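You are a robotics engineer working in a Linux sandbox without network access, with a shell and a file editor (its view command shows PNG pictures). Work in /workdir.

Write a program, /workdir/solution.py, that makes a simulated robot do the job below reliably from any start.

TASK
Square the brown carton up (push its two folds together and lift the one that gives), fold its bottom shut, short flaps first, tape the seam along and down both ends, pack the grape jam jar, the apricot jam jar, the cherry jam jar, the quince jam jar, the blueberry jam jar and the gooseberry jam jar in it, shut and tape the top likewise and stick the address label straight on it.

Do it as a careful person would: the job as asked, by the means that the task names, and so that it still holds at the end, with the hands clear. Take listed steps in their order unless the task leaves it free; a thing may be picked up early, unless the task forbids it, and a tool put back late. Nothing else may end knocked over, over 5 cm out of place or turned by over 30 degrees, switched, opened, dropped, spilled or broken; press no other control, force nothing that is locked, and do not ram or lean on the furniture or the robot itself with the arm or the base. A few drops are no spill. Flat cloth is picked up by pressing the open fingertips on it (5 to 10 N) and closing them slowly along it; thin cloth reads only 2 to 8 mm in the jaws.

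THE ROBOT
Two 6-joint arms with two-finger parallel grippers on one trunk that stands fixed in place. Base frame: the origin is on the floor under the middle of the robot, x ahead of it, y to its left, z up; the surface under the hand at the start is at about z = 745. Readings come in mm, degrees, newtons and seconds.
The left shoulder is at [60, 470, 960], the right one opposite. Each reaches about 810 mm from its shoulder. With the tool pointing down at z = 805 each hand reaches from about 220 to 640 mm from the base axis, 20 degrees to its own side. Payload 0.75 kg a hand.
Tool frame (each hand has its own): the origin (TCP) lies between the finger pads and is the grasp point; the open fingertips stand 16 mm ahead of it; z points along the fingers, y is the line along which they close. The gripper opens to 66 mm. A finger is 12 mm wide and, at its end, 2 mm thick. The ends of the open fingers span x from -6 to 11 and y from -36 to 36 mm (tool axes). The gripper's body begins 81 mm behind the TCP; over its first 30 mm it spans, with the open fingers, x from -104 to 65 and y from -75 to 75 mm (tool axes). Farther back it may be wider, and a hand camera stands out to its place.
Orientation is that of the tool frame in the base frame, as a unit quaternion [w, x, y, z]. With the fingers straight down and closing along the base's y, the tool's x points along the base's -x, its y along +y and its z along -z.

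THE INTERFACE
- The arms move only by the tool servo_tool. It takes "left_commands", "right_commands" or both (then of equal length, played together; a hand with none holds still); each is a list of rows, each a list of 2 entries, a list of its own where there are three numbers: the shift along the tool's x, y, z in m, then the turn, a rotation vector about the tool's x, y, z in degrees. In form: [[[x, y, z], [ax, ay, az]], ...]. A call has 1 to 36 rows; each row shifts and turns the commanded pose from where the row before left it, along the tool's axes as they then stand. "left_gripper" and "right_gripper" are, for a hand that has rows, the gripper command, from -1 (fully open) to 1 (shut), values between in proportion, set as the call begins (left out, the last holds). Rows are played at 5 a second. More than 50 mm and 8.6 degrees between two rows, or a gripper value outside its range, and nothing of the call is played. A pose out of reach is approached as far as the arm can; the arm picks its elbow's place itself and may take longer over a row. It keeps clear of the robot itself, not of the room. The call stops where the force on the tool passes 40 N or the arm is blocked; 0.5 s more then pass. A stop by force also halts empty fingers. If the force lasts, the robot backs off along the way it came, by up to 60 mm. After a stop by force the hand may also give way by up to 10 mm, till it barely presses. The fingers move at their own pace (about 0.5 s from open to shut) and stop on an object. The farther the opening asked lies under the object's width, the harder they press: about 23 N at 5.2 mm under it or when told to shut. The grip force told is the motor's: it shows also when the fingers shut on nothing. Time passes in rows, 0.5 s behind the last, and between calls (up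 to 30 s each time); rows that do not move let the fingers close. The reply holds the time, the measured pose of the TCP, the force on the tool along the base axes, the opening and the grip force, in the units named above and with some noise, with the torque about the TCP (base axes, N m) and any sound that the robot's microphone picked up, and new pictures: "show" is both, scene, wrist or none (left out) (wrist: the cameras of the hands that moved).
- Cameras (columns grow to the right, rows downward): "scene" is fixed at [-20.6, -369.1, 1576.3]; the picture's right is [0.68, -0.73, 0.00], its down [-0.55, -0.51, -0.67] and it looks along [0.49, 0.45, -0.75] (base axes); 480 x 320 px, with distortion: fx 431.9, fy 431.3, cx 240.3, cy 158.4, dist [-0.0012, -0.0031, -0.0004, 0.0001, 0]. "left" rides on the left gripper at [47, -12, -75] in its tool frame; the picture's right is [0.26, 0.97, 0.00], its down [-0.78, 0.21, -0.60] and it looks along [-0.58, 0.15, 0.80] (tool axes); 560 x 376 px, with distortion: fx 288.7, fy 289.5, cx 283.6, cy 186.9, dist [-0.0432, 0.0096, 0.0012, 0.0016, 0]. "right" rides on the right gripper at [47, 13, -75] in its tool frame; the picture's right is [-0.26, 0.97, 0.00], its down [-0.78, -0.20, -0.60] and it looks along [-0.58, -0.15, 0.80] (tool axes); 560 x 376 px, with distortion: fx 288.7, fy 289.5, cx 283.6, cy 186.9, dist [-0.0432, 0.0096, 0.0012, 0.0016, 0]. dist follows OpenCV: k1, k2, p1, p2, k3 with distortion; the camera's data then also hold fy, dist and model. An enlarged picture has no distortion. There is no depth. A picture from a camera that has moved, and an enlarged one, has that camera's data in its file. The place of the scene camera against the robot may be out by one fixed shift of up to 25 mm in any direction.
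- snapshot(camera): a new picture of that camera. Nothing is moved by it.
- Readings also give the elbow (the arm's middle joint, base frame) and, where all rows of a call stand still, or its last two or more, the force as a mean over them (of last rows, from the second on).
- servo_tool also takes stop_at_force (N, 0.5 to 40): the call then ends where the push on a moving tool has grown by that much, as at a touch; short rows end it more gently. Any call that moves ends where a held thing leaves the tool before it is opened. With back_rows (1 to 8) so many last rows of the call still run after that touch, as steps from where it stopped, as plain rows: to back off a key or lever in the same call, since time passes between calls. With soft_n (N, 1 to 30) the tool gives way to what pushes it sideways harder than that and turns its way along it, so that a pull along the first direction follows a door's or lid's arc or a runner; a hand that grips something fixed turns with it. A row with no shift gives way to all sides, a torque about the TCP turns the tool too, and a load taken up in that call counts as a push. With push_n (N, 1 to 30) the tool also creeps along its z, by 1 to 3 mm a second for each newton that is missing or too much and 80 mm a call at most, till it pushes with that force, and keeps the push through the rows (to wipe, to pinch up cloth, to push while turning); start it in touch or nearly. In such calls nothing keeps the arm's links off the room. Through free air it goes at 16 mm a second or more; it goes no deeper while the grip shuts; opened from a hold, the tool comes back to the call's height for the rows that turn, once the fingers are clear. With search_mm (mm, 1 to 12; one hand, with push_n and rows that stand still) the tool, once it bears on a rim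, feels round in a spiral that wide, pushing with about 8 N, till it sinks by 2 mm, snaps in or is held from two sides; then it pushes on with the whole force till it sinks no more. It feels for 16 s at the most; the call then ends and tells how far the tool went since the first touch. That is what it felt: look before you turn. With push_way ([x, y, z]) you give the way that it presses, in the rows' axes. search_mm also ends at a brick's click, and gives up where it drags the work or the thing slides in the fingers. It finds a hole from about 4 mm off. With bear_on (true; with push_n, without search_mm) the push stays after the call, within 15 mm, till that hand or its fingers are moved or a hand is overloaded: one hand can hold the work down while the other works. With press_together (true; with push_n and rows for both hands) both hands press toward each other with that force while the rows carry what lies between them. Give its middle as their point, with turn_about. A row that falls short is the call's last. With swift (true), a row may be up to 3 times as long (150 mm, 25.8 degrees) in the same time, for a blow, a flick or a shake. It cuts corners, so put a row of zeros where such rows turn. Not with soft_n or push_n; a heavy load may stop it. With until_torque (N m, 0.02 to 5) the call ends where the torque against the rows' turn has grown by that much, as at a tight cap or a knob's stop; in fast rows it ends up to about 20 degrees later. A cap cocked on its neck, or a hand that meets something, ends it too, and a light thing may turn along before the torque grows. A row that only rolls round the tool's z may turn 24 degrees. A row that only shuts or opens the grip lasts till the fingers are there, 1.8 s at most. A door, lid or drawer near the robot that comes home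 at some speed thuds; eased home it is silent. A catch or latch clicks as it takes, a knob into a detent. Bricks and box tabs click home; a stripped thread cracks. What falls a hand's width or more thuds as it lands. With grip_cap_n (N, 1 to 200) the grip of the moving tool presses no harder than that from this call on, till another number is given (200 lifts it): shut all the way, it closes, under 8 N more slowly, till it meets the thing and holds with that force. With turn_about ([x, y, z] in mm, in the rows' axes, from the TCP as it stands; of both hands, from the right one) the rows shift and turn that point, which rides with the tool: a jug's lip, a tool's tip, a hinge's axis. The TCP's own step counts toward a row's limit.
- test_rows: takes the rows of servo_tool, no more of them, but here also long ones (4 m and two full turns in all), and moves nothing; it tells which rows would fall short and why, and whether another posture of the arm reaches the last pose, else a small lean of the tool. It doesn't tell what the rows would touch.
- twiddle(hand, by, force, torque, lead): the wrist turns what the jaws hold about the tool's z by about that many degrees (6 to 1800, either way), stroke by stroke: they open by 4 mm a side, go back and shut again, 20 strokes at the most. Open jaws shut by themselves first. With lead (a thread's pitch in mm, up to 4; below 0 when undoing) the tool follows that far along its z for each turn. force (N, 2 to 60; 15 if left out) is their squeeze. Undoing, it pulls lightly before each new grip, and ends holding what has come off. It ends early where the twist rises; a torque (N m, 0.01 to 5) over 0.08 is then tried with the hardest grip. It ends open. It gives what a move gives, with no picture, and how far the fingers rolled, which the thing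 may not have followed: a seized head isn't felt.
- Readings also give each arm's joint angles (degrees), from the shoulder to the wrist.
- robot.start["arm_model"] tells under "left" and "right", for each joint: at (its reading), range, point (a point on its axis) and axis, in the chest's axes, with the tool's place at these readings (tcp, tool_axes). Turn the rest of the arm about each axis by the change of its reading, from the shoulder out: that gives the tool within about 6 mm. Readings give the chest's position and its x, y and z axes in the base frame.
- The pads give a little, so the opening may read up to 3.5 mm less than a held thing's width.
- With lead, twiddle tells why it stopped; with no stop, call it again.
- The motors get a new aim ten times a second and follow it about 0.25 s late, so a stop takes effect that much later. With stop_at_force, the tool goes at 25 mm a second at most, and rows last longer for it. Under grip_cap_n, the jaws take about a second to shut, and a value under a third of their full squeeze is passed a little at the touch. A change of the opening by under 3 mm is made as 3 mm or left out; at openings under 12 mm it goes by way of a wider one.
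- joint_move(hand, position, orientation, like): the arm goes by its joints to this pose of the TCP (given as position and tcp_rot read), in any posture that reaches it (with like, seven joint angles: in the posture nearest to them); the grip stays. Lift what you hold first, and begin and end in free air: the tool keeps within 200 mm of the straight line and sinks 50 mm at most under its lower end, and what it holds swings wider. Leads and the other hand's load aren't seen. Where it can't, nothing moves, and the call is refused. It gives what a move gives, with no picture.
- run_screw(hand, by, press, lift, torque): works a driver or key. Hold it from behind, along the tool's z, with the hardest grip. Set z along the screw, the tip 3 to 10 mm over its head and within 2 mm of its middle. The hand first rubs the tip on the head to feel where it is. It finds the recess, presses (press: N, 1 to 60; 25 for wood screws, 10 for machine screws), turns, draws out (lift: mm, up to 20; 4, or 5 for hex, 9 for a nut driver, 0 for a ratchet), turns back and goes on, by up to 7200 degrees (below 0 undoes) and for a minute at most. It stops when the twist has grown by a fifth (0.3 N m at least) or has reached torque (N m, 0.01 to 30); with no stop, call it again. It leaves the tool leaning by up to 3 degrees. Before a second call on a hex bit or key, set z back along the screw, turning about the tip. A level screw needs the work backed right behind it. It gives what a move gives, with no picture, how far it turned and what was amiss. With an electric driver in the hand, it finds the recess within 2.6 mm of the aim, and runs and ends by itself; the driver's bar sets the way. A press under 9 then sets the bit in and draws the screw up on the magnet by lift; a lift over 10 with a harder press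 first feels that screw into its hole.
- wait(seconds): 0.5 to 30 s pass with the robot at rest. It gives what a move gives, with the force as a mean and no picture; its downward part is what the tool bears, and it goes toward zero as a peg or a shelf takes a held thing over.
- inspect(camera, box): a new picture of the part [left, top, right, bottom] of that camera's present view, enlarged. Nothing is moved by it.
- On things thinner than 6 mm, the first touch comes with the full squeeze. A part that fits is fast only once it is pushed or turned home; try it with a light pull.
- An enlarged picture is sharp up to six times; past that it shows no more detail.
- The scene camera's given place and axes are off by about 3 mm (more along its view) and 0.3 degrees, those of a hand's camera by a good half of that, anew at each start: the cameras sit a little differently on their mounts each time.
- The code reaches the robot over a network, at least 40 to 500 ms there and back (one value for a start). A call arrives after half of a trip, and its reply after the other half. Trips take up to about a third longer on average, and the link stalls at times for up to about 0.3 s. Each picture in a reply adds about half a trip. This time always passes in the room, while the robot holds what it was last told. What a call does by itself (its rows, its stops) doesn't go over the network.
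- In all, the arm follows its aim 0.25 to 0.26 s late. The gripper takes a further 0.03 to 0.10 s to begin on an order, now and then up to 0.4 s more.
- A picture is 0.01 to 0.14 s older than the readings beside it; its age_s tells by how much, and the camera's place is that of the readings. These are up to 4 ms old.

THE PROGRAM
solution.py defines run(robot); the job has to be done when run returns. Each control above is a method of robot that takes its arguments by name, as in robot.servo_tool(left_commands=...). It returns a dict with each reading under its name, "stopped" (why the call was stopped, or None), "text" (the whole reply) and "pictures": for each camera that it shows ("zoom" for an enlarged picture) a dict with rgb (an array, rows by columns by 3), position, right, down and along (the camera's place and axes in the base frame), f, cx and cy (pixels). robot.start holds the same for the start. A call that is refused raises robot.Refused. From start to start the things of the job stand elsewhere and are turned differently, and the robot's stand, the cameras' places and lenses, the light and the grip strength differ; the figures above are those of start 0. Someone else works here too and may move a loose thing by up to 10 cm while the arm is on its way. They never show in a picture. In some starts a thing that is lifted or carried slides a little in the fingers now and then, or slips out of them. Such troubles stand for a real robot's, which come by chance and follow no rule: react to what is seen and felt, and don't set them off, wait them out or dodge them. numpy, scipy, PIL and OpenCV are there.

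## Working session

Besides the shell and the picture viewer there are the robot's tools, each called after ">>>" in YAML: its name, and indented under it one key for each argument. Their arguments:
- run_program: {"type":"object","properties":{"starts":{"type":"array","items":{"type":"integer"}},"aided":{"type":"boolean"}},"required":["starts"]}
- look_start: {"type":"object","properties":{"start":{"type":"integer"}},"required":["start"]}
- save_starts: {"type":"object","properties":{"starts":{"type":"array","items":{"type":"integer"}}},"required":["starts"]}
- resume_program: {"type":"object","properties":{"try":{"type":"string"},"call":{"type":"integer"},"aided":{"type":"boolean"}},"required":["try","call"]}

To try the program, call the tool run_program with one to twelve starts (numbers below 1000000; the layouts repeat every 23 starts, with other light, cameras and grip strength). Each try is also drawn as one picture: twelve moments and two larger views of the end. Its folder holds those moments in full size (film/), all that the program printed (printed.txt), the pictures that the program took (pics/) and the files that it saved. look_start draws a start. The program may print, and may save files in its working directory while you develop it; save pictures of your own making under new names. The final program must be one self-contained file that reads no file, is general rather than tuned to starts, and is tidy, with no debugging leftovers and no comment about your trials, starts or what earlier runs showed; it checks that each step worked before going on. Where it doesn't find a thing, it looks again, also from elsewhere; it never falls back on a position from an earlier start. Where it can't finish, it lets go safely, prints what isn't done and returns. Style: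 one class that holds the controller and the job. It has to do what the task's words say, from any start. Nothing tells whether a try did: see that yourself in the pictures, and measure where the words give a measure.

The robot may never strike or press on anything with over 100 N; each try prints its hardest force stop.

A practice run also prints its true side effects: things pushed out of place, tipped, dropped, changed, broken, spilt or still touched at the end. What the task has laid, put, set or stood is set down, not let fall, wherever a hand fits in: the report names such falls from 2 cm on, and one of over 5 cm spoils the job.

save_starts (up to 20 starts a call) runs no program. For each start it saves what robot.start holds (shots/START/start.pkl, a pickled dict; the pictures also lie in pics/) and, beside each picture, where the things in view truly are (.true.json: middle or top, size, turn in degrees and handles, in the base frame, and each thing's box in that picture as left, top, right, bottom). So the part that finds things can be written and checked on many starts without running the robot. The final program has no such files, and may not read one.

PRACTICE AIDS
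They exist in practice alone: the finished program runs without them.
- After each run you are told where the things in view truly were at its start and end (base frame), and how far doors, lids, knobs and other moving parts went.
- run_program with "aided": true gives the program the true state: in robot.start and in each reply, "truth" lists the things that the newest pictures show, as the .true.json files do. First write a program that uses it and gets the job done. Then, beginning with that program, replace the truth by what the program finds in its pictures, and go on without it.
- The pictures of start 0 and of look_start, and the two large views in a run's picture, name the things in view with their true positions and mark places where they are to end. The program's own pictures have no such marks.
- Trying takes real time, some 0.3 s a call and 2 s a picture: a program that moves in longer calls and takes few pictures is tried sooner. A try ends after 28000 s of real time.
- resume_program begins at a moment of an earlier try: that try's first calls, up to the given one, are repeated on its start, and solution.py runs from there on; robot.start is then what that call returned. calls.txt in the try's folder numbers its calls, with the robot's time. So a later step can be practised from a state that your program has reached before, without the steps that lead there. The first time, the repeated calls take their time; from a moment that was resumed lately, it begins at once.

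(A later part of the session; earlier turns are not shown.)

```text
truly, parts that move: brown carton left bottom flap turns from 90 (shut) to 0 (open) degrees: 0 at the start, -1.9 to 99.4 on the way, 89.7 at the end; brown carton front bottom flap turns from 90 (shut) to 0 (open) degrees: 0 at the start, -5.1 to 90.3 on the way, 90 at the end; brown carton left wall turns from 90 (shut) to 0 (open) degrees: 2 at the start, 2 to 135 on the way, 91.7 at the end; brown carton back bottom flap turns from 90 (shut) to 0 (open) degrees: 0 at the start, -12.6 to 90.3 on the way, 90 at the end; brown carton back wall turns from 90 (shut) to 0 (open) degrees: 178 at the start, 45 to 178 on the way, 88.3 at the end; brown carton left top flap turns from 90 (shut) to 0 (open) degrees: 0 at the start, -43.9 to 90 on the way, 89.9 at the end; brown carton front top flap turns from 90 (shut) to 0 (open) degrees: 0 at the start, -23.2 to 90.3 on the way, 90.2 at the end; brown carton back top flap turns from 90 (shut) to 0 (open) degrees: 0 at the start, -0.2 to 90.3 on the way, 90.2 at the end
The parcel is done.

start 263: the program ran to its end; ended at 1675 s after 750 calls; force stops 0; side effects: none; picture: runs/136_start263/film.png
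truly, at the start (base frame, mm): grape jam jar middle [361.0, 350.0, 783.0], turned -87.0 degrees; brown carton inside top [377.0, -12.0, 818.0], turned -6.0 degrees; apricot jam jar middle [352.0, 260.0, 783.0], turned -109.0 degrees; cherry jam jar middle [448.0, 342.0, 783.0], turned -75.0 degrees; quince jam jar middle [440.0, 252.0, 783.0], turned -100.0 degrees; blueberry jam jar middle [536.0, 334.0, 783.0], turned -95.0 degrees; gooseberry jam jar middle [527.0, 244.0, 783.0], turned -83.0 degrees; address label middle [454.0, -177.0, 820.0], turned -103.0 degrees; brown carton left wall middle [351.0, 33.0, 753.0], turned to 2.0 degrees (shut 90.0, open 0.0); brown carton left bottom flap middle [343.0, -47.0, 753.0], turned to 0.0 degrees (shut 90.0, open 0.0); brown carton front bottom flap middle [373.0, -54.0, 747.0], turned to 0.0 degrees (shut 90.0, open 0.0); brown carton left top flap middle [359.0, 112.0, 753.0], turned to 0.0 degrees (shut 90.0, open 0.0); brown carton front top flap middle [390.0, 113.0, 747.0], turned to 0.0 degrees (shut 90.0, open 0.0); brown carton back wall middle [520.0, 16.0, 756.0], turned to 178.0 degrees (shut 90.0, open 0.0); brown carton back bottom flap middle [512.0, -68.0, 756.0], turned to 0.0 degrees (shut 90.0, open 0.0); brown carton back top flap middle [529.0, 99.0, 756.0], turned to 0.0 degrees (shut 90.0, open 0.0)
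truly, at the end (base frame, mm): brown carton middle [368.0, 80.0, 795.0], turned -35.0 degrees; address label middle [300.0, 9.0, 845.0], turned -126.0 degrees; brown carton left top flap middle [270.0, 60.0, 839.0], turned to 89.8 degrees (shut 90.0, open 0.0); red tape gun middle [357.0, -383.0, 774.0], turned -3.0 degrees; brown carton front top flap middle [347.0, 51.0, 843.0], turned to 90.2 degrees (shut 90.0, open 0.0); brown carton left wall middle [242.0, 82.0, 795.0], turned to 91.5 degrees (shut 90.0, open 0.0); brown carton back top flap middle [302.0, -6.0, 843.0], turned to 90.2 degrees (shut 90.0, open 0.0); jam jar board middle [444.0, 297.0, 750.0], turned -95.0 degrees; label feeder middle [479.0, -183.0, 782.0], turned -103.0 degrees; brown carton right top flap middle [379.0, -14.0, 839.0], turned to 89.8 degrees (shut 90.0, open 0.0); brown carton back wall middle [282.0, -35.0, 795.0], turned to 88.5 degrees (shut 90.0, open 0.0); brown carton right wall middle [408.0, -36.0, 795.0], turned to 91.5 degrees (shut 90.0, open 0.0)
truly, parts that move: brown carton left wall turns from 90 (shut) to 0 (open) degrees: 2 at the start, 2 to 135 on the way, 91.5 at the end; brown carton left bottom flap turns from 90 (shut) to 0 (open) degrees: 0 at the start, -0.2 to 99.4 on the way, 89.7 at the end; brown carton front bottom flap turns from 90 (shut) to 0 (open) degrees: 0 at the start, -3 to 90.3 on the way, 90 at the end; brown carton left top flap turns from 90 (shut) to 0 (open) degrees: 0 at the start, -43.6 to 90 on the way, 89.8 at the end; brown carton front top flap turns from 90 (shut) to 0 (open) degrees: 0 at the start, -23.5 to 90.3 on the way, 90.2 at the end; brown carton back wall turns from 90 (shut) to 0 (open) degrees: 178 at the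 start, 45 to 178 on the way, 88.5 at the end; brown carton back bottom flap turns from 90 (shut) to 0 (open) degrees: 0 at the start, -11.6 to 90.3 on the way, 90 at the end; brown carton back top flap turns from 90 (shut) to 0 (open) degrees: 0 at the start, -0.5 to 90.3 on the way, 90.2 at the end
Trouble: stopped in row 6 (left hand): the held thing left the tool; the commanded pose is now the measured one
The parcel is done.

start 268: the program ran to its end; ended at 1761 s after 862 calls; force stops 0; side effects: none; picture: runs/136_start268/film.png
truly, at the start (base frame, mm): grape jam jar middle [326.0, 199.0, 783.0], turned -19.0 degrees; brown carton inside top [345.0, -134.0, 818.0], turned -6.0 degrees; apricot jam jar middle [406.0, 158.0, 783.0], turned -41.0 degrees; cherry jam jar middle [366.0, 277.0, 783.0], turned -7.0 degrees; quince jam jar middle [446.0, 236.0, 783.0], turned -32.0 degrees; blueberry jam jar middle [406.0, 355.0, 783.0], turned -27.0 degrees; gooseberry jam jar middle [486.0, 314.0, 783.0], turned -15.0 degrees; address label middle [426.0, -372.0, 820.0], turned -74.0 degrees; brown carton left wall middle [319.0, -89.0, 753.0], turned to 2.0 degrees (shut 90.0, open 0.0); jam jar board middle [406.0, 256.0, 750.0], turned -27.0 degrees; brown carton left top flap middle [327.0, -9.0, 753.0], turned to 0.0 degrees (shut 90.0, open 0.0); brown carton left bottom flap middle [311.0, -169.0, 753.0], turned to 0.0 degrees (shut 90.0, open 0.0); brown carton front top flap middle [357.0, -9.0, 747.0], turned to 0.0 degrees (shut 90.0, open 0.0); brown carton front bottom flap middle [341.0, -175.0, 747.0], turned to 0.0 degrees (shut 90.0, open 0.0); brown carton back wall middle [488.0, -106.0, 756.0], turned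 to 178.0 degrees (shut 90.0, open 0.0); brown carton back top flap middle [496.0, -22.0, 756.0], turned to 0.0 degrees (shut 90.0, open 0.0)
truly, at the end (base frame, mm): brown carton middle [300.0, -47.0, 795.0], turned 144.0 degrees; address label middle [426.0, -372.0, 820.0], turned -74.0 degrees; brown carton right top flap middle [289.0, 48.0, 839.0], turned to 90.0 degrees (shut 90.0, open 0.0); label feeder middle [451.0, -365.0, 782.0], turned -74.0 degrees; brown carton back top flap middle [366.0, 38.0, 843.0], turned to 90.3 degrees (shut 90.0, open 0.0); jam jar board middle [406.0, 256.0, 750.0], turned -27.0 degrees; brown carton front top flap middle [321.0, -18.0, 843.0], turned to 90.2 degrees (shut 90.0, open 0.0); brown carton right wall middle [261.0, 70.0, 795.0], turned to 91.5 degrees (shut 90.0, open 0.0); brown carton left top flap middle [398.0, -28.0, 839.0], turned to 89.9 degrees (shut 90.0, open 0.0); brown carton back wall middle [387.0, 67.0, 795.0], turned to 88.5 degrees (shut 90.0, open 0.0); red tape gun middle [358.0, -532.0, 774.0], turned 1.0 degrees; brown carton left wall middle [426.0, -49.0, 795.0], turned to 91.5 degrees (shut 90.0, open 0.0)
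truly, parts that move: brown carton left wall turns from 90 (shut) to 0 (open) degrees: 2 at the start, 2 to 135 on the way, 91.5 at the end; brown carton left top flap turns from 90 (shut) to 0 (open) degrees: 0 at the start, -53.4 to 94.2 on the way, 89.9 at the end; brown carton left bottom flap turns from 90 (shut) to 0 (open) degrees: 0 at the start, 0 to 94.7 on the way, 89.7 at the end; brown carton front top flap turns from 90 (shut) to 0 (open) degrees: 0 at the start, 0 to 90.3 on the way, 90.2 at the end; brown carton front bottom flap turns from 90 (shut) to 0 (open) degrees: 0 at the start, 0 to 90.3 on the way, 90 at the end; brown carton back wall turns from 90 (shut) to 0 (open) degrees: 178 at the start, 45 to 178 on the way, 88.5 at the end; brown carton back top flap turns from 90 (shut) to 0 (open) degrees: 0 at the start, -22.7 to 90.3 on the way, 90.3 at the end; brown carton back bottom flap turns from 90 (shut) to 0 (open) degrees: 0 at the start, -12.4 to 90.3 on the way, 90 at the end
Trouble: stopped in row 15 (right hand): the held thing left the tool; the commanded pose is now the measured one
Trouble: the right arm finds no free way
Trouble: the right arm finds no free way
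Trouble: the right arm finds no free way
Trouble: the right arm finds no free way
Trouble: the right arm finds no free way
Trouble: the right arm finds no free way
Trouble: the right arm finds no free way
Not done: sticking the label on

start 269: the program ran to its end; ended at 1011 s after 502 calls; force stops 3, the hardest at 40 N; side effects: none; picture: runs/136_start269/film.png
truly, at the start (base frame, mm): brown carton middle [371.0, -28.0, 747.0], turned 1.0 degrees; grape jam jar middle [471.0, 362.0, 783.0], turned 116.0 degrees; brown carton inside top [371.0, -70.0, 818.0], turned 1.0 degrees; apricot jam jar middle [443.0, 448.0, 783.0], turned 94.0 degrees; cherry jam jar middle [387.0, 335.0, 783.0], turned 128.0 degrees; quince jam jar middle [359.0, 420.0, 783.0], turned 103.0 degrees; blueberry jam jar middle [303.0, 308.0, 783.0], turned 108.0 degrees; gooseberry jam jar middle [275.0, 393.0, 783.0], turned 120.0 degrees; address label middle [451.0, -249.0, 820.0], turned -68.0 degrees; brown carton left top flap middle [340.0, 52.0, 753.0], turned to 0.0 degrees (shut 90.0, open 0.0); brown carton left wall middle [340.0, -28.0, 753.0], turned to 2.0 degrees (shut 90.0, open 0.0); brown carton front top flap middle [370.0, 56.0, 747.0], turned to 0.0 degrees (shut 90.0, open 0.0); brown carton left bottom flap middle [341.0, -108.0, 753.0], turned to 0.0 degrees (shut 90.0, open 0.0); brown carton front bottom flap middle [372.0, -112.0, 747.0], turned to 0.0 degrees (shut 90.0, open 0.0); jam jar board middle [373.0, 378.0, 750.0], turned 108.0 degrees; brown carton back top flap middle [509.0, 58.0, 756.0], turned to 0.0 degrees (shut 90.0, open 0.0)
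truly, at the end (base frame, mm): brown carton middle [296.0, -34.0, 864.0], turned -35.0 degrees; grape jam jar middle [471.0, 362.0, 783.0], turned 116.0 degrees; brown carton inside top [337.0, 24.0, 906.0], turned -35.0 degrees; apricot jam jar middle [443.0, 448.0, 783.0], turned 94.0 degrees; cherry jam jar middle [387.0, 335.0, 783.0], turned 128.0 degrees; quince jam jar middle [359.0, 420.0, 783.0], turned 103.0 degrees; blueberry jam jar middle [303.0, 308.0, 783.0], turned 108.0 degrees; gooseberry jam jar middle [275.0, 393.0, 783.0], turned 120.0 degrees; address label middle [451.0, -249.0, 820.0], turned -68.0 degrees; brown carton back bottom flap middle [382.0, 85.0, 948.0], turned to -5.5 degrees (shut 90.0, open 0.0); brown carton left bottom flap middle [279.0, 65.0, 928.0], turned to 56.1 degrees (shut 90.0, open 0.0); brown carton front bottom flap middle [297.0, -32.0, 947.0], turned to 4.0 degrees (shut 90.0, open 0.0); brown carton left wall middle [255.0, 83.0, 864.0], turned to 89.2 degrees (shut 90.0, open 0.0); brown carton right bottom flap middle [397.0, -18.0, 928.0], turned to 55.1 degrees (shut 90.0, open 0.0); brown carton back wall middle [380.0, 82.0, 864.0], turned to 90.8 degrees (shut 90.0, open 0.0); brown carton right wall middle [421.0, -35.0, 864.0], turned to 89.2 degrees (shut 90.0, open 0.0)
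truly, parts that move: brown carton left top flap turns from 90 (shut) to 0 (open) degrees: 0 at the start, -1.3 to 0.5 on the way, 0.3 at the end; brown carton left wall turns from 90 (shut) to 0 (open) degrees: 2 at the start, 2 to 135 on the way, 89.2 at the end; brown carton front top flap turns from 90 (shut) to 0 (open) degrees: 0 at the start, -7.7 to 1.3 on the way, -7.7 at the end; brown carton left bottom flap turns from 90 (shut) to 0 (open) degrees: 0 at the start, -3.1 to 99.6 on the way, 56.1 at the end; brown carton front bottom flap turns from 90 (shut) to 0 (open) degrees: 0 at the start, -30.7 to 90.3 on the way, 4 at the end; brown carton back top flap turns from 90 (shut) to 0 (open) degrees: 0 at the start, -0.7 to 2.1 on the way, -0.7 at the end; brown carton back wall turns from 90 (shut) to 0 (open) degrees: 178 at the start, 45 to 178 on the way, 90.8 at the end; brown carton right top flap turns from 90 (shut) to 0 (open) degrees: -0 at the start, -0 to 1.3 on the way, 1.3 at the end
Trouble: the jaws missed the flap
Trouble: the jaws missed the flap
Trouble: the right arm finds no free way
Trouble: the right arm finds no free way
Trouble: stopped in row 9 (left hand): the force on the tool passed its limit at 40 N (the readings are from after the stop) (hand on the other arm); the commanded pose is now the measured one
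Trouble: the right hand can't reach its place
Trouble: stopped in row 4 (left hand): the force on the tool passed its limit at 40 N (the readings are from after the stop) (hand on the other arm); the commanded pose is now the measured one
Not done: shutting and taping its bottom; turning it over; packing the grape jam jar; packing the apricot jam jar; packing the cherry jam jar; packing the quince jam jar; packing the blueberry jam jar; packing the gooseberry jam jar; shutting and taping its top; sticking the label on

start 270: the program ran to its end; ended at 1535 s after 733 calls; force stops 0; side effects: none; picture: runs/136_start270/film.png
truly, at the start (base frame, mm): brown carton middle [401.0, -33.0, 747.0], turned 11.0 degrees; grape jam jar middle [643.0, 285.0, 783.0], turned 95.0 degrees; brown carton inside top [409.0, -74.0, 818.0], turned 11.0 degrees; apricot jam jar middle [647.0, 375.0, 783.0], turned 73.0 degrees; cherry jam jar middle [555.0, 289.0, 783.0], turned 107.0 degrees; quince jam jar middle [559.0, 379.0, 783.0], turned 82.0 degrees; blueberry jam jar middle [467.0, 293.0, 783.0], turned 87.0 degrees; gooseberry jam jar middle [471.0, 383.0, 783.0], turned 99.0 degrees; address label middle [568.0, -232.0, 820.0], turned -96.0 degrees; brown carton left wall middle [372.0, -39.0, 753.0], turned to 2.0 degrees (shut 90.0, open 0.0); brown carton left top flap middle [357.0, 40.0, 753.0], turned to 0.0 degrees (shut 90.0, open 0.0); brown carton left bottom flap middle [386.0, -117.0, 753.0], turned to 0.0 degrees (shut 90.0, open 0.0); brown carton front top flap middle [386.0, 49.0, 747.0], turned to 0.0 degrees (shut 90.0, open 0.0); brown carton front bottom flap middle [417.0, -116.0, 747.0], turned to 0.0 degrees (shut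 90.0, open 0.0); brown carton back wall middle [539.0, -7.0, 756.0], turned to 178.0 degrees (shut 90.0, open 0.0); brown carton back top flap middle [523.0, 75.0, 756.0], turned to 0.0 degrees (shut 90.0, open 0.0)
truly, at the end (base frame, mm): brown carton middle [376.0, 72.0, 795.0], turned -35.0 degrees; address label middle [311.0, -1.0, 845.0], turned -127.0 degrees; brown carton left top flap middle [278.0, 52.0, 839.0], turned to 89.9 degrees (shut 90.0, open 0.0); brown carton front top flap middle [355.0, 43.0, 843.0], turned to 90.2 degrees (shut 90.0, open 0.0); brown carton back top flap middle [310.0, -14.0, 843.0], turned to 90.2 degrees (shut 90.0, open 0.0); brown carton left wall middle [250.0, 73.0, 795.0], turned to 91.4 degrees (shut 90.0, open 0.0); brown carton right top flap middle [387.0, -23.0, 839.0], turned to 89.9 degrees (shut 90.0, open 0.0); brown carton back wall middle [290.0, -43.0, 795.0], turned to 88.6 degrees (shut 90.0, open 0.0); brown carton right wall middle [416.0, -44.0, 795.0], turned to 91.4 degrees (shut 90.0, open 0.0); red tape gun middle [494.0, -404.0, 774.0], turned -3.0 degrees
truly, parts that move: brown carton left wall turns from 90 (shut) to 0 (open) degrees: 2 at the start, 2 to 135 on the way, 91.4 at the end; brown carton left top flap turns from 90 (shut) to 0 (open) degrees: 0 at the start, -43.9 to 90 on the way, 89.9 at the end; brown carton left bottom flap turns from 90 (shut) to 0 (open) degrees: 0 at the start, 0 to 91.1 on the way, 89.7 at the end; brown carton front top flap turns from 90 (shut) to 0 (open) degrees: 0 at the start, -23.1 to 90.3 on the way, 90.2 at the end; brown carton front bottom flap turns from 90 (shut) to 0 (open) degrees: 0 at the start, -2.8 to 90.3 on the way, 90 at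 the end; brown carton back wall turns from 90 (shut) to 0 (open) degrees: 178 at the start, 45 to 178 on the way, 88.6 at the end; brown carton back top flap turns from 90 (shut) to 0 (open) degrees: 0 at the start, -0.3 to 90.3 on the way, 90.2 at the end; brown carton right top flap turns from 90 (shut) to 0 (open) degrees: -0 at the start, -53.1 to 92.7 on the way, 89.9 at the end
Trouble: the apricot isn't where it was
The parcel is done.

start 273: the program ran to its end; ended at 1696 s after 798 calls; force stops 0; side effects: none; picture: runs/136_start273/film.png
truly, at the start (base frame, mm): grape jam jar middle [535.0, 251.0, 783.0], turned 97.0 degrees; brown carton inside top [374.0, -104.0, 818.0], turned -10.0 degrees; apricot jam jar middle [536.0, 341.0, 783.0], turned 75.0 degrees; cherry jam jar middle [447.0, 252.0, 783.0], turned 109.0 degrees; quince jam jar middle [448.0, 342.0, 783.0], turned 84.0 degrees; blueberry jam jar middle [359.0, 253.0, 783.0], turned 89.0 degrees; gooseberry jam jar middle [360.0, 343.0, 783.0], turned 101.0 degrees; address label middle [477.0, -307.0, 820.0], turned -92.0 degrees; brown carton left wall middle [351.0, -58.0, 753.0], turned to 2.0 degrees (shut 90.0, open 0.0); brown carton left bottom flap middle [338.0, -137.0, 753.0], turned to 0.0 degrees (shut 90.0, open 0.0); brown carton left top flap middle [364.0, 21.0, 753.0], turned to 0.0 degrees (shut 90.0, open 0.0); brown carton front bottom flap middle [367.0, -145.0, 747.0], turned to 0.0 degrees (shut 90.0, open 0.0); brown carton front top flap middle [394.0, 20.0, 747.0], turned to 0.0 degrees (shut 90.0, open 0.0); brown carton back wall middle [519.0, -86.0, 756.0], turned to 178.0 degrees (shut 90.0, open 0.0); brown carton back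 bottom flap middle [505.0, -169.0, 756.0], turned to 0.0 degrees (shut 90.0, open 0.0); brown carton back top flap middle [532.0, -3.0, 756.0], turned to 0.0 degrees (shut 90.0, open 0.0)
truly, at the end (base frame, mm): brown carton middle [376.0, 70.0, 795.0], turned -35.0 degrees; address label middle [309.0, -3.0, 845.0], turned -127.0 degrees; brown carton left top flap middle [278.0, 50.0, 839.0], turned to 89.8 degrees (shut 90.0, open 0.0); brown carton front top flap middle [355.0, 41.0, 843.0], turned to 90.2 degrees (shut 90.0, open 0.0); brown carton back top flap middle [310.0, -16.0, 843.0], turned to 90.2 degrees (shut 90.0, open 0.0); brown carton left wall middle [250.0, 71.0, 795.0], turned to 91.2 degrees (shut 90.0, open 0.0); brown carton right top flap middle [387.0, -25.0, 839.0], turned to 89.8 degrees (shut 90.0, open 0.0); label feeder middle [503.0, -308.0, 782.0], turned -92.0 degrees; jam jar board middle [448.0, 297.0, 750.0], turned 89.0 degrees; brown carton back wall middle [290.0, -45.0, 795.0], turned to 88.7 degrees (shut 90.0, open 0.0); red tape gun middle [443.0, -465.0, 774.0], turned 9.0 degrees; brown carton right wall middle [416.0, -47.0, 795.0], turned to 91.3 degrees (shut 90.0, open 0.0)
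truly, parts that move: brown carton left wall turns from 90 (shut) to 0 (open) degrees: 2 at the start, 2 to 135 on the way, 91.2 at the end; brown carton left bottom flap turns from 90 (shut) to 0 (open) degrees: 0 at the start, 0 to 95.7 on the way, 89.7 at the end; brown carton left top flap turns from 90 (shut) to 0 (open) degrees: 0 at the start, -42.6 to 90 on the way, 89.8 at the end; brown carton front bottom flap turns from 90 (shut) to 0 (open) degrees: 0 at the start, -4.4 to 90.3 on the way, 90 at the end; brown carton front top flap turns from 90 (shut) to 0 (open) degrees: 0 at the start, -22.6 to 90.3 on the way, 90.2 at the end; brown carton back wall turns from 90 (shut) to 0 (open) degrees: 178 at the start, 45 to 178 on the way, 88.7 at the end; brown carton back bottom flap turns from 90 (shut) to 0 (open) degrees: 0 at the start, -9.9 to 90.3 on the way, 90 at the end; brown carton back top flap turns from 90 (shut) to 0 (open) degrees: 0 at the start, -0.1 to 90.3 on the way, 90.2 at the end
Trouble: the tape doesn't stick to the carton
The parcel is done.

start 275: the program ran to its end; ended at 1331 s after 689 calls; force stops 0; side effects: none; picture: runs/136_start275/film.png
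truly, at the start (base frame, mm): brown carton middle [378.0, -95.0, 747.0], turned 1.0 degrees; grape jam jar middle [504.0, 344.0, 783.0], turned 170.0 degrees; brown carton inside top [379.0, -137.0, 818.0], turned 1.0 degrees; apricot jam jar middle [418.0, 372.0, 783.0], turned 148.0 degrees; cherry jam jar middle [477.0, 261.0, 783.0], turned -178.0 degrees; quince jam jar middle [391.0, 289.0, 783.0], turned 157.0 degrees; blueberry jam jar middle [449.0, 177.0, 783.0], turned 162.0 degrees; gooseberry jam jar middle [364.0, 205.0, 783.0], turned 174.0 degrees; address label middle [525.0, -324.0, 820.0], turned -77.0 degrees; jam jar board middle [434.0, 275.0, 750.0], turned 162.0 degrees; brown carton left wall middle [348.0, -96.0, 753.0], turned to 2.0 degrees (shut 90.0, open 0.0); brown carton left top flap middle [347.0, -16.0, 753.0], turned to 0.0 degrees (shut 90.0, open 0.0); brown carton front top flap middle [377.0, -11.0, 747.0], turned to 0.0 degrees (shut 90.0, open 0.0); brown carton left bottom flap middle [350.0, -176.0, 753.0], turned to 0.0 degrees (shut 90.0, open 0.0); brown carton front bottom flap middle [380.0, -179.0, 747.0], turned to 0.0 degrees (shut 90.0, open 0.0); brown carton back wall middle [518.0, -92.0, 756.0], turned to 178.0 degrees (shut 90.0, open 0.0)
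truly, at the end (base frame, mm): brown carton middle [381.0, 68.0, 795.0], turned -36.0 degrees; address label middle [316.0, -2.0, 845.0], turned -126.0 degrees; brown carton left top flap middle [283.0, 48.0, 839.0], turned to 89.9 degrees (shut 90.0, open 0.0); brown carton front top flap middle [360.0, 39.0, 843.0], turned to 90.2 degrees (shut 90.0, open 0.0); brown carton back top flap middle [314.0, -18.0, 843.0], turned to 90.2 degrees (shut 90.0, open 0.0); brown carton left wall middle [254.0, 70.0, 795.0], turned to 91.5 degrees (shut 90.0, open 0.0); jam jar board middle [434.0, 275.0, 750.0], turned 162.0 degrees; brown carton right top flap middle [391.0, -27.0, 839.0], turned to 89.9 degrees (shut 90.0, open 0.0); brown carton back wall middle [293.0, -47.0, 795.0], turned to 88.5 degrees (shut 90.0, open 0.0); brown carton right wall middle [419.0, -49.0, 795.0], turned to 91.5 degrees (shut 90.0, open 0.0); label feeder middle [550.0, -319.0, 782.0], turned -77.0 degrees; red tape gun middle [408.0, -519.0, 774.0], turned -14.0 degrees
truly, parts that move: brown carton left wall turns from 90 (shut) to 0 (open) degrees: 2 at the start, 2 to 135 on the way, 91.5 at the end; brown carton left top flap turns from 90 (shut) to 0 (open) degrees: 0 at the start, -43.6 to 90 on the way, 89.9 at the end; brown carton front top flap turns from 90 (shut) to 0 (open) degrees: 0 at the start, -22.9 to 90.3 on the way, 90.2 at the end; brown carton left bottom flap turns from 90 (shut) to 0 (open) degrees: 0 at the start, -0.7 to 97 on the way, 89.7 at the end; brown carton front bottom flap turns from 90 (shut) to 0 (open) degrees: 0 at the start, -3.5 to 90.3 on the way, 90 at the end; brown carton back wall turns from 90 (shut) to 0 (open) degrees: 178 at the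 start, 45 to 178 on the way, 88.5 at the end; brown carton back top flap turns from 90 (shut) to 0 (open) degrees: 0 at the start, -0.3 to 90.3 on the way, 90.2 at the end; brown carton right top flap turns from 90 (shut) to 0 (open) degrees: -0 at the start, -53.2 to 92.9 on the way, 89.9 at the end
The parcel is done.
```

```bash
cd /workdir; grep -vE "^\." runs/136_start258/log.txt | sed -n '/== 3/,$p' | cut -c1-190 | head -60
```

```text
== 3 turning it over
MARK 3 call 408 t890 cpu196 mb251
righting ('left', -30, 30, 1) 14
TIP (380, -15, -60) 14
  BOX 380 -14 y-62.2 r90 k86.9 [-1 -1 1 -2|90 89 88 90] 0.81/390
righting ('left', -30, 30, 1) 15
  BOX 352 -14 y-38.5 r0 k88.0 [2 0 -9 -1|90 89 90 90] 0.82/416
== 4 packing the grape jam jar
MARK 4 call 438 t945 cpu201 mb251
  BOX 354 -16 y-38.0 r0 k87.7 [2 -24 -13 -24|90 89 90 90] 0.82/488
PACK (11, 16, -10) 9
TROUBLE pack:2371/move:1103/play:1099/check:1068 stopped in row 4 (left hand): the held thing left the tool; the commanded pose is now the measured one call 468
  BOX 354 -15 y-37.9 r0 k87.5 [1 -24 -8 -24|91 90 91 89] 0.82/1070
  JAR grape 1 [261. 219. 776.] yaw 0 tilt 0 0.77
  JAR grape 2 [260. 221. 781.] yaw 0 tilt 0 0.74
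  JAR grape 3 [259. 221. 782.] yaw 0 tilt 0 0.76
PACK (11, 16, 0) 12
== 5 packing the apricot jam jar
MARK 5 call 507 t1061 cpu213 mb251
PACK (-11, 10, 0) 20
TROUBLE pack:2368/move:1103/play:1099/check:1068 stopped in row 6 (left hand): the force on the tool passed its limit at 40 N (the readings are from after the stop); the commanded pose is no
  BOX 366 -32 y-38.2 r0 k87.7 [0 -24 -8 -24|90 90 92 88] 0.81/1056
SHOVE [-15.7  16.6   0.2] clasping (1, 0) 18
  BOX 358 -22 y-38.1 r0 k87.4 [2 -17 -13 -24|90 90 92 88] 0.82/489
  JAR apricot 1 [279. 147. 779.] yaw 0 tilt 0 0.70
  JAR apricot 2 [278. 151. 783.] yaw 0 tilt 0 0.73
  JAR apricot 3 [277. 151. 784.] yaw 0 tilt 0 0.80
PACK (-11, 10, 0) 12
TROUBLE pack:2368/move:1103/play:1099/check:1068 stopped in row 6 (left hand): the force on the tool passed its limit at 40 N (the readings are from after the stop); the commanded pose is no
  BOX 363 -32 y-38.5 r0 k87.5 [1 -17 -8 -23|90 90 92 87] 0.81/1048
SHOVE [-13.4  17.3   0.5] clasping (1, 0) 18
  BOX 358 -22 y-38.1 r0 k87.7 [2 -17 -14 -24|90 90 92 87] 0.83/486
  JAR apricot 1 [295. 134. 774.] yaw 184 tilt 90 0.70
  JAR apricot 2 [278. 151. 783.] yaw 0 tilt 0 0.72
  JAR apricot 3 [277. 151. 784.] yaw 0 tilt 0 0.79
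PACK (-11, 10, 0) 12
TROUBLE pack:2368/move:1103/play:1099/check:1068 stopped in row 6 (left hand): the force on the tool passed its limit at 40 N (the readings are from after the stop); the commanded pose is no
  BOX 364 -32 y-38.7 r0 k87.6 [1 -17 -9 -24|90 91 92 88] 0.81/1038
SHOVE [-14.   16.9   0.7] clasping (1, 0) 18
  BOX 358 -22 y-38.1 r0 k87.7 [2 -16 -14 -24|90 91 92 87] 0.82/484
  JAR apricot 1 [295. 134. 774.] yaw 183 tilt 90 0.70
  JAR apricot 2 [278. 151. 782.] yaw 0 tilt 0 0.71
  JAR apricot 3 [277. 151. 784.] yaw 0 tilt 0 0.78
PACK (-11, 10, 0) 12
TROUBLE pack:2368/move:1103/play:1099/check:1068 stopped in row 5 (left hand): the force on the tool passed its limit at 40 N (the readings are from after the stop); the commanded pose is no
  BOX 364 -31 y-38.7 r0 k87.7 [1 -16 -8 -24|90 91 93 87] 0.81/980
SHOVE [-13.6  16.5   0.7] clasping (1, 0) 18
  BOX 359 -21 y-38.3 r0 k87.7 [2 -16 -14 -24|91 92 92 87] 0.82/464
  JAR apricot 1 [278. 146. 779.] yaw 0 tilt 0 0.70
  JAR apricot 2 [278. 151. 783.] yaw 0 tilt 0 0.72
  JAR apricot 3 [277. 151. 784.] yaw 0 tilt 0 0.79
PACK (-11, 10, 0) 12
TROUBLE pack:2368/move:1103/play:1099/check:1068 stopped in row 6 (left hand): the force on the tool passed its limit at 40 N (the readings are from after the stop); the commanded pose is no
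  BOX 364 -32 y-38.5 r0 k87.6 [0 -16 -9 -24|91 92 93 87] 0.80/983
SHOVE [-13.8  17.5   0.5] clasping (1, 0) 18
  BOX 358 -22 y-38.2 r0 k87.6 [2 -15 -14 -24|91 92 93 87] 0.82/459
  JAR apricot 1 [295. 134. 774.] yaw 184 tilt 90 0.69
  JAR apricot 2 [278. 151. 783.] yaw 0 tilt 0 0.72
  JAR apricot 3 [277. 151. 784.] yaw 0 tilt 0 0.79
PACK (-11, 10, 0) 11
```

```bash
cd /workdir && grep -vE "^\." runs/136_start269/log.txt | sed -n '/== 2/,$p' | cut -c1-200 | head -50; echo; grep -vE "^\." runs/136_start268/log.txt | sed -n '/== 11/,$p' | cut -c1-200 | head -14
```

```text
== 2 shutting and taping its bottom
MARK 2 call 160 t328 cpu37 mb244
  BOX 333 19 y-35.1 r0 k91.1 [2 1 -6 -4|1 2 -0 -2] 0.88/356
ROLL ('right', 0, -10, 1) 3
  BOX 329 11 y-28.6 r0 k86.0 [0 23 -6 -3|2 2 0 -2] 0.86/368
ROLL ('left', 0, -20, 1) 2
  BOX 333 13 y-26.4 r0 k85.0 [-1 21 -5 21|1 2 2 -1] 0.86/387
  BOX 320 17 y-28.5 r0 k87.9 [-1 54 -5 53|1 2 1 -1] 0.86/368
LONG [1.  2.2 0.3] 2.9
  BOX 321 13 y-28.1 r0 k93.0 [90 90 90 90|1 2 1 -1] 0.85/161
MARK shut1 call 240 t501 cpu48 mb244
SWERVE (-15, -5) 1
  seat [46.9 -6.9 36.2] 0.42 
SWERVE (-15, -5) 1
  seat [47.5 -7.  36.8] 0.42 
SWERVE (-15, -5) 2
  give 18
  give 18
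  give 18
heard ripsnap
  seat [46.9 -6.7 47. ] 0.19 
  seat [ 47.  -11.1  40.8] 0.35 
  BOX 291 41 y-9.1 r0 k90.8 [90 90 90 90|1 2 1 -1] 0.67/316
  tape 0.5217391304347826 [np.float64(0.0), np.float64(0.6)]
  BOX 291 41 y-9.2 r0 k91.1 [22 89 60 89|0 4 6 0] 0.87/320
SHOVE [ 44.1 -31.2 -26.3] caging (1, 0) 6
  BOX 336 11 y-34.3 r0 k91.0 [22 85 50 87|-0 2 2 1] 0.80/499
ROLL ('left', 15, -20, -1) 5
  BOX 337 12 y-34.8 r0 k91.1 [-7 85 51 86|-2 2 2 2] 0.80/438
ROLL ('left', 15, 20, -1) 6
  CONF 336 12 y-34.5 r0 k91.9 [-15 85 52 85|-2 2 2 2] 0.53/179
TROUBLE shut_flaps:1921/crease_short_flaps:1851/roll_flap:1838/pinch:1681 the jaws missed the flap call 352
  BOX 375 27 y-38.2 r0 k91.2 [-5 85 50 86|-7 1 1 1] 0.84/895
  BOX 375 27 y-38.6 r0 k91.4 [-6 86 50 86|-8 1 1 1] 0.83/476
SHOVE [-40.3 -17.2   3.1] caging (1, 0) 38
  BOX 337 11 y-33.8 r0 k91.6 [-9 85 50 86|-7 1 1 1] 0.79/437
ROLL ('left', 15, 20, -1) 8
TROUBLE shut_flaps:1921/crease_short_flaps:1851/roll_flap:1838/pinch:1681 the jaws missed the flap call 391
  BOX 359 16 y-31.2 r0 k90.4 [6 82 27 83|-7 5 1 1] 0.87/914
  BOX 360 17 y-31.7 r0 k90.4 [6 82 27 83|-8 5 1 1] 0.89/465
SHOVE [-24.8  -6.8  -3.8] caging (1, 0) 38
  BOX 336 9 y-34.4 r0 k90.2 [5 82 28 83|-8 3 1 1] 0.86/446
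ROLL ('left', 0, 10, -1) 21
  BOX 333 10 y-35.1 r0 k89.3 [6 79 -6 80|-8 2 -1 1] 0.80/393
TROUBLE close_end:2160/shut_flaps:1921/crease_short_flaps:1863/go:1276 the right arm finds no free way call 443
  BOX 319 21 y-34.8 r0 k89.3 [5 54 -5 57|-8 2 -1 1] 0.85/797
  BOX 320 21 y-35.3 r0 k89.9 [5 55 -5 56|-8 2 -0 1] 0.87/376
TURN left [335.   10.  -35.5] [35, 2, 0, 0, 0, 1] 50
  BOX 341 20 y-36.4 r0 k89.3 [4 55 -5 56|-8 2 -0 1] 0.82/422
TROUBLE close_end:2160/shut_flaps:1921/crease_short_flaps:1863/go:1276 the right arm finds no free way call 478

== 11 sticking the label on
MARK 11 call 674 t1494 cpu95 mb250
  label [  0. -25.] -18 0.14
LABEL (15, 65, -1) 3
TROUBLE wrapped:2699/label:2460/stick_label:2420/go:1276 the right arm finds no free way call 682
  BOX 341 12 y-35.5 r0 k89.1 [90 90 90 90|90 89 90 88] 0.85/754
  label [  0. -25.] -18 0.14
LABEL (15, 65, -1) 3
TROUBLE wrapped:2699/label:2460/stick_label:2420/go:1276 the right arm finds no free way call 705
  BOX 341 12 y-35.4 r0 k89.1 [90 90 90 90|90 89 90 88] 0.85/753
  label [ -0. -25.] -18 0.14
LABEL (15, 65, -1) 3
TROUBLE wrapped:2699/label:2460/stick_label:2420/go:1276 the right arm finds no free way call 728
  BOX 341 12 y-35.5 r0 k89.1 [90 90 90 90|90 89 90 88] 0.85/754
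```

```bash
cd /workdir && sed -n '2360,2372p' solution.py; grep -n "== 5" -A14 runs/136_start258/log.txt | cut -c1-170; grep -vE "^\." runs/136_start258/log.txt | sed -n '/== 0/,/== 2/p' | cut -c1-170 | head -50
```

```text
            self.note("PACK", option, round(value))
            if value < -8:
                raise RuntimeError(f"the left hand has no room to pack the {name} jam jar")
            jar, slot = partial(at_jar, *option), partial(in_carton, *option[:2])
            self.go("left", *poses(*option))
            self.places[name] = self.confirm_thing("left", name)
            self.move("left", jar(20))
            self.settle("left")
            self.move("left", jar(0), step=8)
            self.grip_jar(name, poses(*option)[1:])
            self.move("left", jar(20), step=8)
            self.move("left", jar(80), jar(170), slot(170), step=30)
            self.box = self.confirm("right")
501:== 5 packing the apricot jam jar
502-MARK 5 call 507 t1061 cpu213 mb251
503-.508 s look:1360 |l [209 250 1025] e[0.7 -3.3 1.4] F[5 -4 2] w57
504-.509 p look:1362 |l [208 250 1025] e[0.2 -3.5 1.3] F[0 0 0] w66
505-.see find apricot 276 150 813 0.78/24 
506-PACK (-11, 10, 0) 20
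507-.511 s pack:2364 |l [277 149 863] e[-2.2 1.3 2.8] F[-6 6 1] w66
508-.see pack apricot 276 151 813 0.59/24 
509-.513 p pack:2366 |l [283 142 851] e[5 -7 15.6] F[-6 7 15] w66
510-.514 p settle:1133 |l [283 142 851] e[5.2 -7 15.4] F[-2 2 16] w66
511-.515 p settle:1133 |l [283 142 851] e[5.1 -6.9 15.5] F[-7 9 15] w66
512-.516 p settle:1133 |l [283 142 851] e[5.3 -7.2 15.4] F[-3 5 16] w66
513-.517 p settle:1133 |l [283 142 851] e[5.5 -7.4 15.5] F[-2 5 15] w66
514-.518 p pack:2368 |l [289 135 847] e[11.6 -14.4 31.6] F[0 1 2] w66 STOP stopped in row 6 (left hand): the force on the tool passed its limit at 40 N (the readings are 
515-TROUBLE pack:2368/move:1103/play:1099/check:1068 stopped in row 6 (left hand): the force on the tool passed its limit at 40 N (the readings are from after the stop); 
== 0 finding the things
MARK 0 call 0 t0 cpu0 mb98
calibrated 1550 1.35 [[-0.08, 0.14, -0.52, 1.15, 0.21, -2.09, 0.78, -1.49, 0.82, -0.02, 0.05, 0.02, 0.19, 0.1], [0.84, 0.06, 0.2, -3.42, -0.6, 3.06, -0.34, -0.16, 0.63, 0
calibrated 1550 0.7 [[-0.06, -0.19, -0.56, 1.21, 0.23, -2.04, 1.07, -1.85, 0.83, -0.06, 0.08, 0.02, 0.02, 0.35], [0.76, 0.06, 0.19, -3.41, -0.6, 3.0, -0.01, -0.8, 0.82, -
  BOX 363 -93 y-2.8 r90 k4.3 [0 0 0 0|0 0 0 0] 0.79/229
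== 1 squaring the carton up
MARK 1 call 48 t57 cpu20 mb248
GOAL [367.4 -20.2   5. ] 2
WAY 316 13 [([363.0, -37.0, 13.0], (90, 32, 66)), ([367.0, -20.0, 5.0], (90, -70, -104))]
  BOX 370 -38 y13.5 r90 k1.4 [0 0 0 0|0 0 0 0] 0.76/239
GOAL [367.4 -20.2   5. ] 2
WAY 67 1 [([367.0, -20.0, 5.0], (90, -70, -70))]
  BOX 372 -23 y4.9 r90 k-0.4 [0 0 0 0|0 0 0 0] 0.73/292
GOAL [367.4 -20.2   5. ] 2
PIN 1 (-95, 41, 0, 1)
table -0.4
landed 3.4
  BOX 353 -21 y5.2 r90 k37.1 [-2 -1 -4 -3|-2 0 1 0] 0.67/320
STAND right [365.  -60.   56.8] 10
  BOX 306 -86 y35.9 r0 k31.4 [-5 -3 -0 0|-0 -0 3 0] 0.17/646
TROUBLE wrapped:2699/set_up:1803/carry:1700/find_carton:1460 the carton isn't to be seen call 122
  BOX 319 -60 y145.1 r90 k38.9 [27 10 -2 0|1 -1 0 -0] 0.34/606
TROUBLE recover:2494/find_carton:1460 the carton isn't to be seen call 136
  BOX 318 -59 y144.8 r90 k39.2 [27 10 -2 0|1 -0 0 -0] 0.33/621
TROUBLE recover:2494/find_carton:1460 the carton isn't to be seen call 150
  BOX 318 -60 y144.9 r90 k39.0 [28 8 -2 -0|1 -0 0 0] 0.34/612
TROUBLE recover:2494/find_carton:1460 the carton isn't to be seen call 164
  BOX 310 -63 y145.4 r90 k34.3 [-36 -23 13 16|-1 -1 0 -1] 0.47/531
STAND left [365. -60.  58.] 11
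  CONF 309 -63 y144.9 r90 k31.8 [-37 -23 13 11|-1 -1 -0 -1] 0.54/198
  BOX 387 -51 y58.7 r0 k49.3 [-1 2 -7 -1|1 1 -0 0] 0.85/417
  BOX 385 -56 y48.9 r0 k74.6 [1 0 -8 -1|2 3 -1 -0] 0.83/454
  BOX 384 -58 y31.5 r0 k97.2 [0 1 -10 0|1 1 1 0] 0.87/377
TURN right [345. -25. -39.] [35, 0, 0, 0, 0, 1] 39
  BOX 354 -42 y-38.7 r0 k90.4 [2 1 -9 -2|3 3 -3 -2] 0.87/408
TURN right [345.  -20.  -38.5] [35, 0, 0, 0, 0, 1] 54
  BOX 339 -27 y-39.1 r0 k90.1 [3 1 -14 -1|4 4 -4 -1] 0.86/383
== 2 shutting and taping its bottom
```

```bash
cd /workdir && grep -n "== 11" -A12 runs/136_start268/log.txt | cut -c1-150; grep -A26 "MARK shut1" runs/136_start269/log.txt | sed -n '12,27p' | cut -c1-130;  grep -A58 "MARK shut1" runs/136_start269/log.txt | sed -n '28,58p' | cut -c1-130
```

```text
702:== 11 sticking the label on
703-MARK 11 call 674 t1494 cpu95 mb250
704-  label [  0. -25.] -18 0.14
705-.677 s look:1360 |r [383 -402 972] e[1.8 2.2 5.8] F[1 1 3] w66
706-.see find label 425 -370 16 0.85/32 
707-LABEL (15, 65, -1) 3
708-.679 s stick_label:2420 |r [321 -402 914] e[2.4 0.4 2 ] F[2 3 3] w66
709-.680 s stick_label:2420 |r [323 -397 881] e[2.1 -0.8 1.5] F[0 -2 5] w66
710-.681 s stick_label:2420 |r [322 -398 863] e[1.3 -0.1 1.8] F[3 0 5] w66
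711-.682 s stick_label:2420 |r [321 -399 853] e[1.2 0.2 1.5] F[3 0 4] w66
712-TROUBLE wrapped:2699/label:2460/stick_label:2420/go:1276 the right arm finds no free way call 682
713-.683 p let_go:2488 |l [288 295 1131] e[-0.1 -0.6 -1 ] F[0 0 -2] w66
714-.684 p draw_off:2478 |l [289 311 1206] e[-1.8 0.5 -0.9] F[-2 1 -4] w66
.250 p take_gun:2012 |r [359 -444 768] e[1.3 1.2 0.7] F[0 0 -1] w22
.251 p take_gun:2018 |r [356 -444 797] e[-2.2 0.7 -0.1] F[-1 1 -1] w22
.252 p take_gun:2019 |r [358 -443 853] e[1.5 1.5 0.9] F[1 2 0] w22
  seat [46.9 -6.9 36.2] 0.42 
SWERVE (-15, -5) 1
.254 p glide:1153 |r [436 -53 1125] e[0.4 0.6 -1.3] F[-7 -11 -8] w22
.255 p glide:1153 |r [419 -28 1150] e[-0.8 0.6 -2.3] F[-3 -4 -9] w22
  seat [47.5 -7.  36.8] 0.42 
SWERVE (-15, -5) 2
.257 p tape_end:2168 |l [297 29 931] e[-0.4 -0.5 -0.4] F[-1 0 13] w65
.258 p run_tape:2080 |r [419 -26 1068] e[0.2 0.2 1.5] F[4 3 -2] w22
.259 p run_tape:2081 |r [419 -22 1067] e[0.6 -3 -0.2] F[-2 -5 -7] w22
.260 p bear:1138 |r [411 -15 1068] e[-7.5 4 0.6] F[0 -8 -7] w22 HEARD rip
.261 p bear:1143 |r [403 -10 1068] e[-7.5 5.4 0.7] F[4 1 -3] w23
.262 p bear:1143 |r [402 -9 1069] e[-5.6 4.5 1.2] F[8 2 -1] w23
.263 p run_tape:2083 |r [400 -8 1091] e[-7.8 5.2 -2.1] F[6 2 -4] w23
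.264 p run_tape:2092 |r [384 -8 1117] e[-2.1 2.7 -0.6] F[5 7 -1] w23
.265 p run_tape:2093 |r [371 -1 1114] e[0.3 1.3 0.7] F[-1 0 -6] w23
.266 p bear:1138 |r [375 -6 1110] e[4 -2.9 -3.9] F[0 -2 -1] w23
.267 p bear:1143 |r [378 -10 1102] e[6.7 -7.5 -8.7] F[1 -6 -3] w23
.268 p bear:1143 |r [380 -11 1090] e[8.7 -8.6 -13.3] F[3 0 -2] w23
.269 p run_tape:2095 |r [359 1 1087] e[25.7 -16.9 -15.7] F[5 -6 -7] w24
.270 p hold_aside:2124 |l [299 96 991] e[-0.1 -1.3 -0.4] F[1 -4 1] w66
.271 s hold_aside:2126 |l [350 106 1068] e[-3.2 0.5 1.7] F[-9 5 -3] w66
.272 s hold_aside:2126 |l [338 75 989] e[2 0.4 8.6] F[2 -1 4] w66
.273 p hold_aside:2127 |l [338 72 937] e[1.5 -2.9 6.2] F[-2 0 2] w65
.274 p hold_aside:2128 |l [336 73 931] e[-0.8 -1.7 1.6] F[-2 0 16] w66
.275 p run_tape:2097 |r [220 101 1071] e[69.6 -21.5 -8.8] F[14 -21 -7] w30 HEARD snap
.276 p run_tape:2098 |r [126 134 1067] e[-1.9 -0.7 -4.2] F[0 2 1] w22
.277 p run_tape:2099 |r [104 151 1050] e[4.7 -1.4 7 ] F[1 -7 -3] w22
.278 p run_tape:2100 |r [95 152 1039] e[-4.7 -0.7 15.3] F[1 -6 2] w22
.279 p bear:1138 |r [118 149 1039] e[18.3 -3.9 15.2] F[3 -18 -2] w21
.280 p bear:1143 |r [118 148 1037] e[13.2 -2.2 13.3] F[-6 15 4] w21
.281 p bear:1138 |r [118 148 1037] e[13.3 -2.2 13.3] F[-5 11 2] w21
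.282 p bear:1143 |r [131 141 1038] e[11.3 -1.7 14.5] F[-2 -4 -1] w21
.283 p bear:1143 |r [131 140 1038] e[10.6 -1.4 14.2] F[-3 -2 0] w21
  give 18
.284 p run_tape:2106 |r [132 140 1034] e[10.9 -1 19.1] F[-6 7 4] w21
.285 p bear:1138 |r [132 140 1034] e[11 -1 19.2] F[-5 6 3] w21
  give 18
.286 p run_tape:2106 |r [130 141 1030] e[9.1 -0.1 23.9] F[-8 14 7] w22
.287 p bear:1138 |r [130 141 1030] e[9.1 -0.4 23.5] F[-6 14 6] w22
  give 18
.288 p run_tape:2106 |r [128 142 1025] e[7.1 1 28.1] F[-2 -4 4] w23
.289 p run_tape:2108 |r [164 115 1073] e[6.8 -0.9 42.1] F[-4 0 12] w23
.290 p run_tape:2112 |r [161 126 1067] e[22.4 -0.3 32.5] F[4 6 7] w24
.291 p run_tape:2113 |r [140 123 1112] e[-2.2 0.3 0.2] F[-1 5 -5] w19
```

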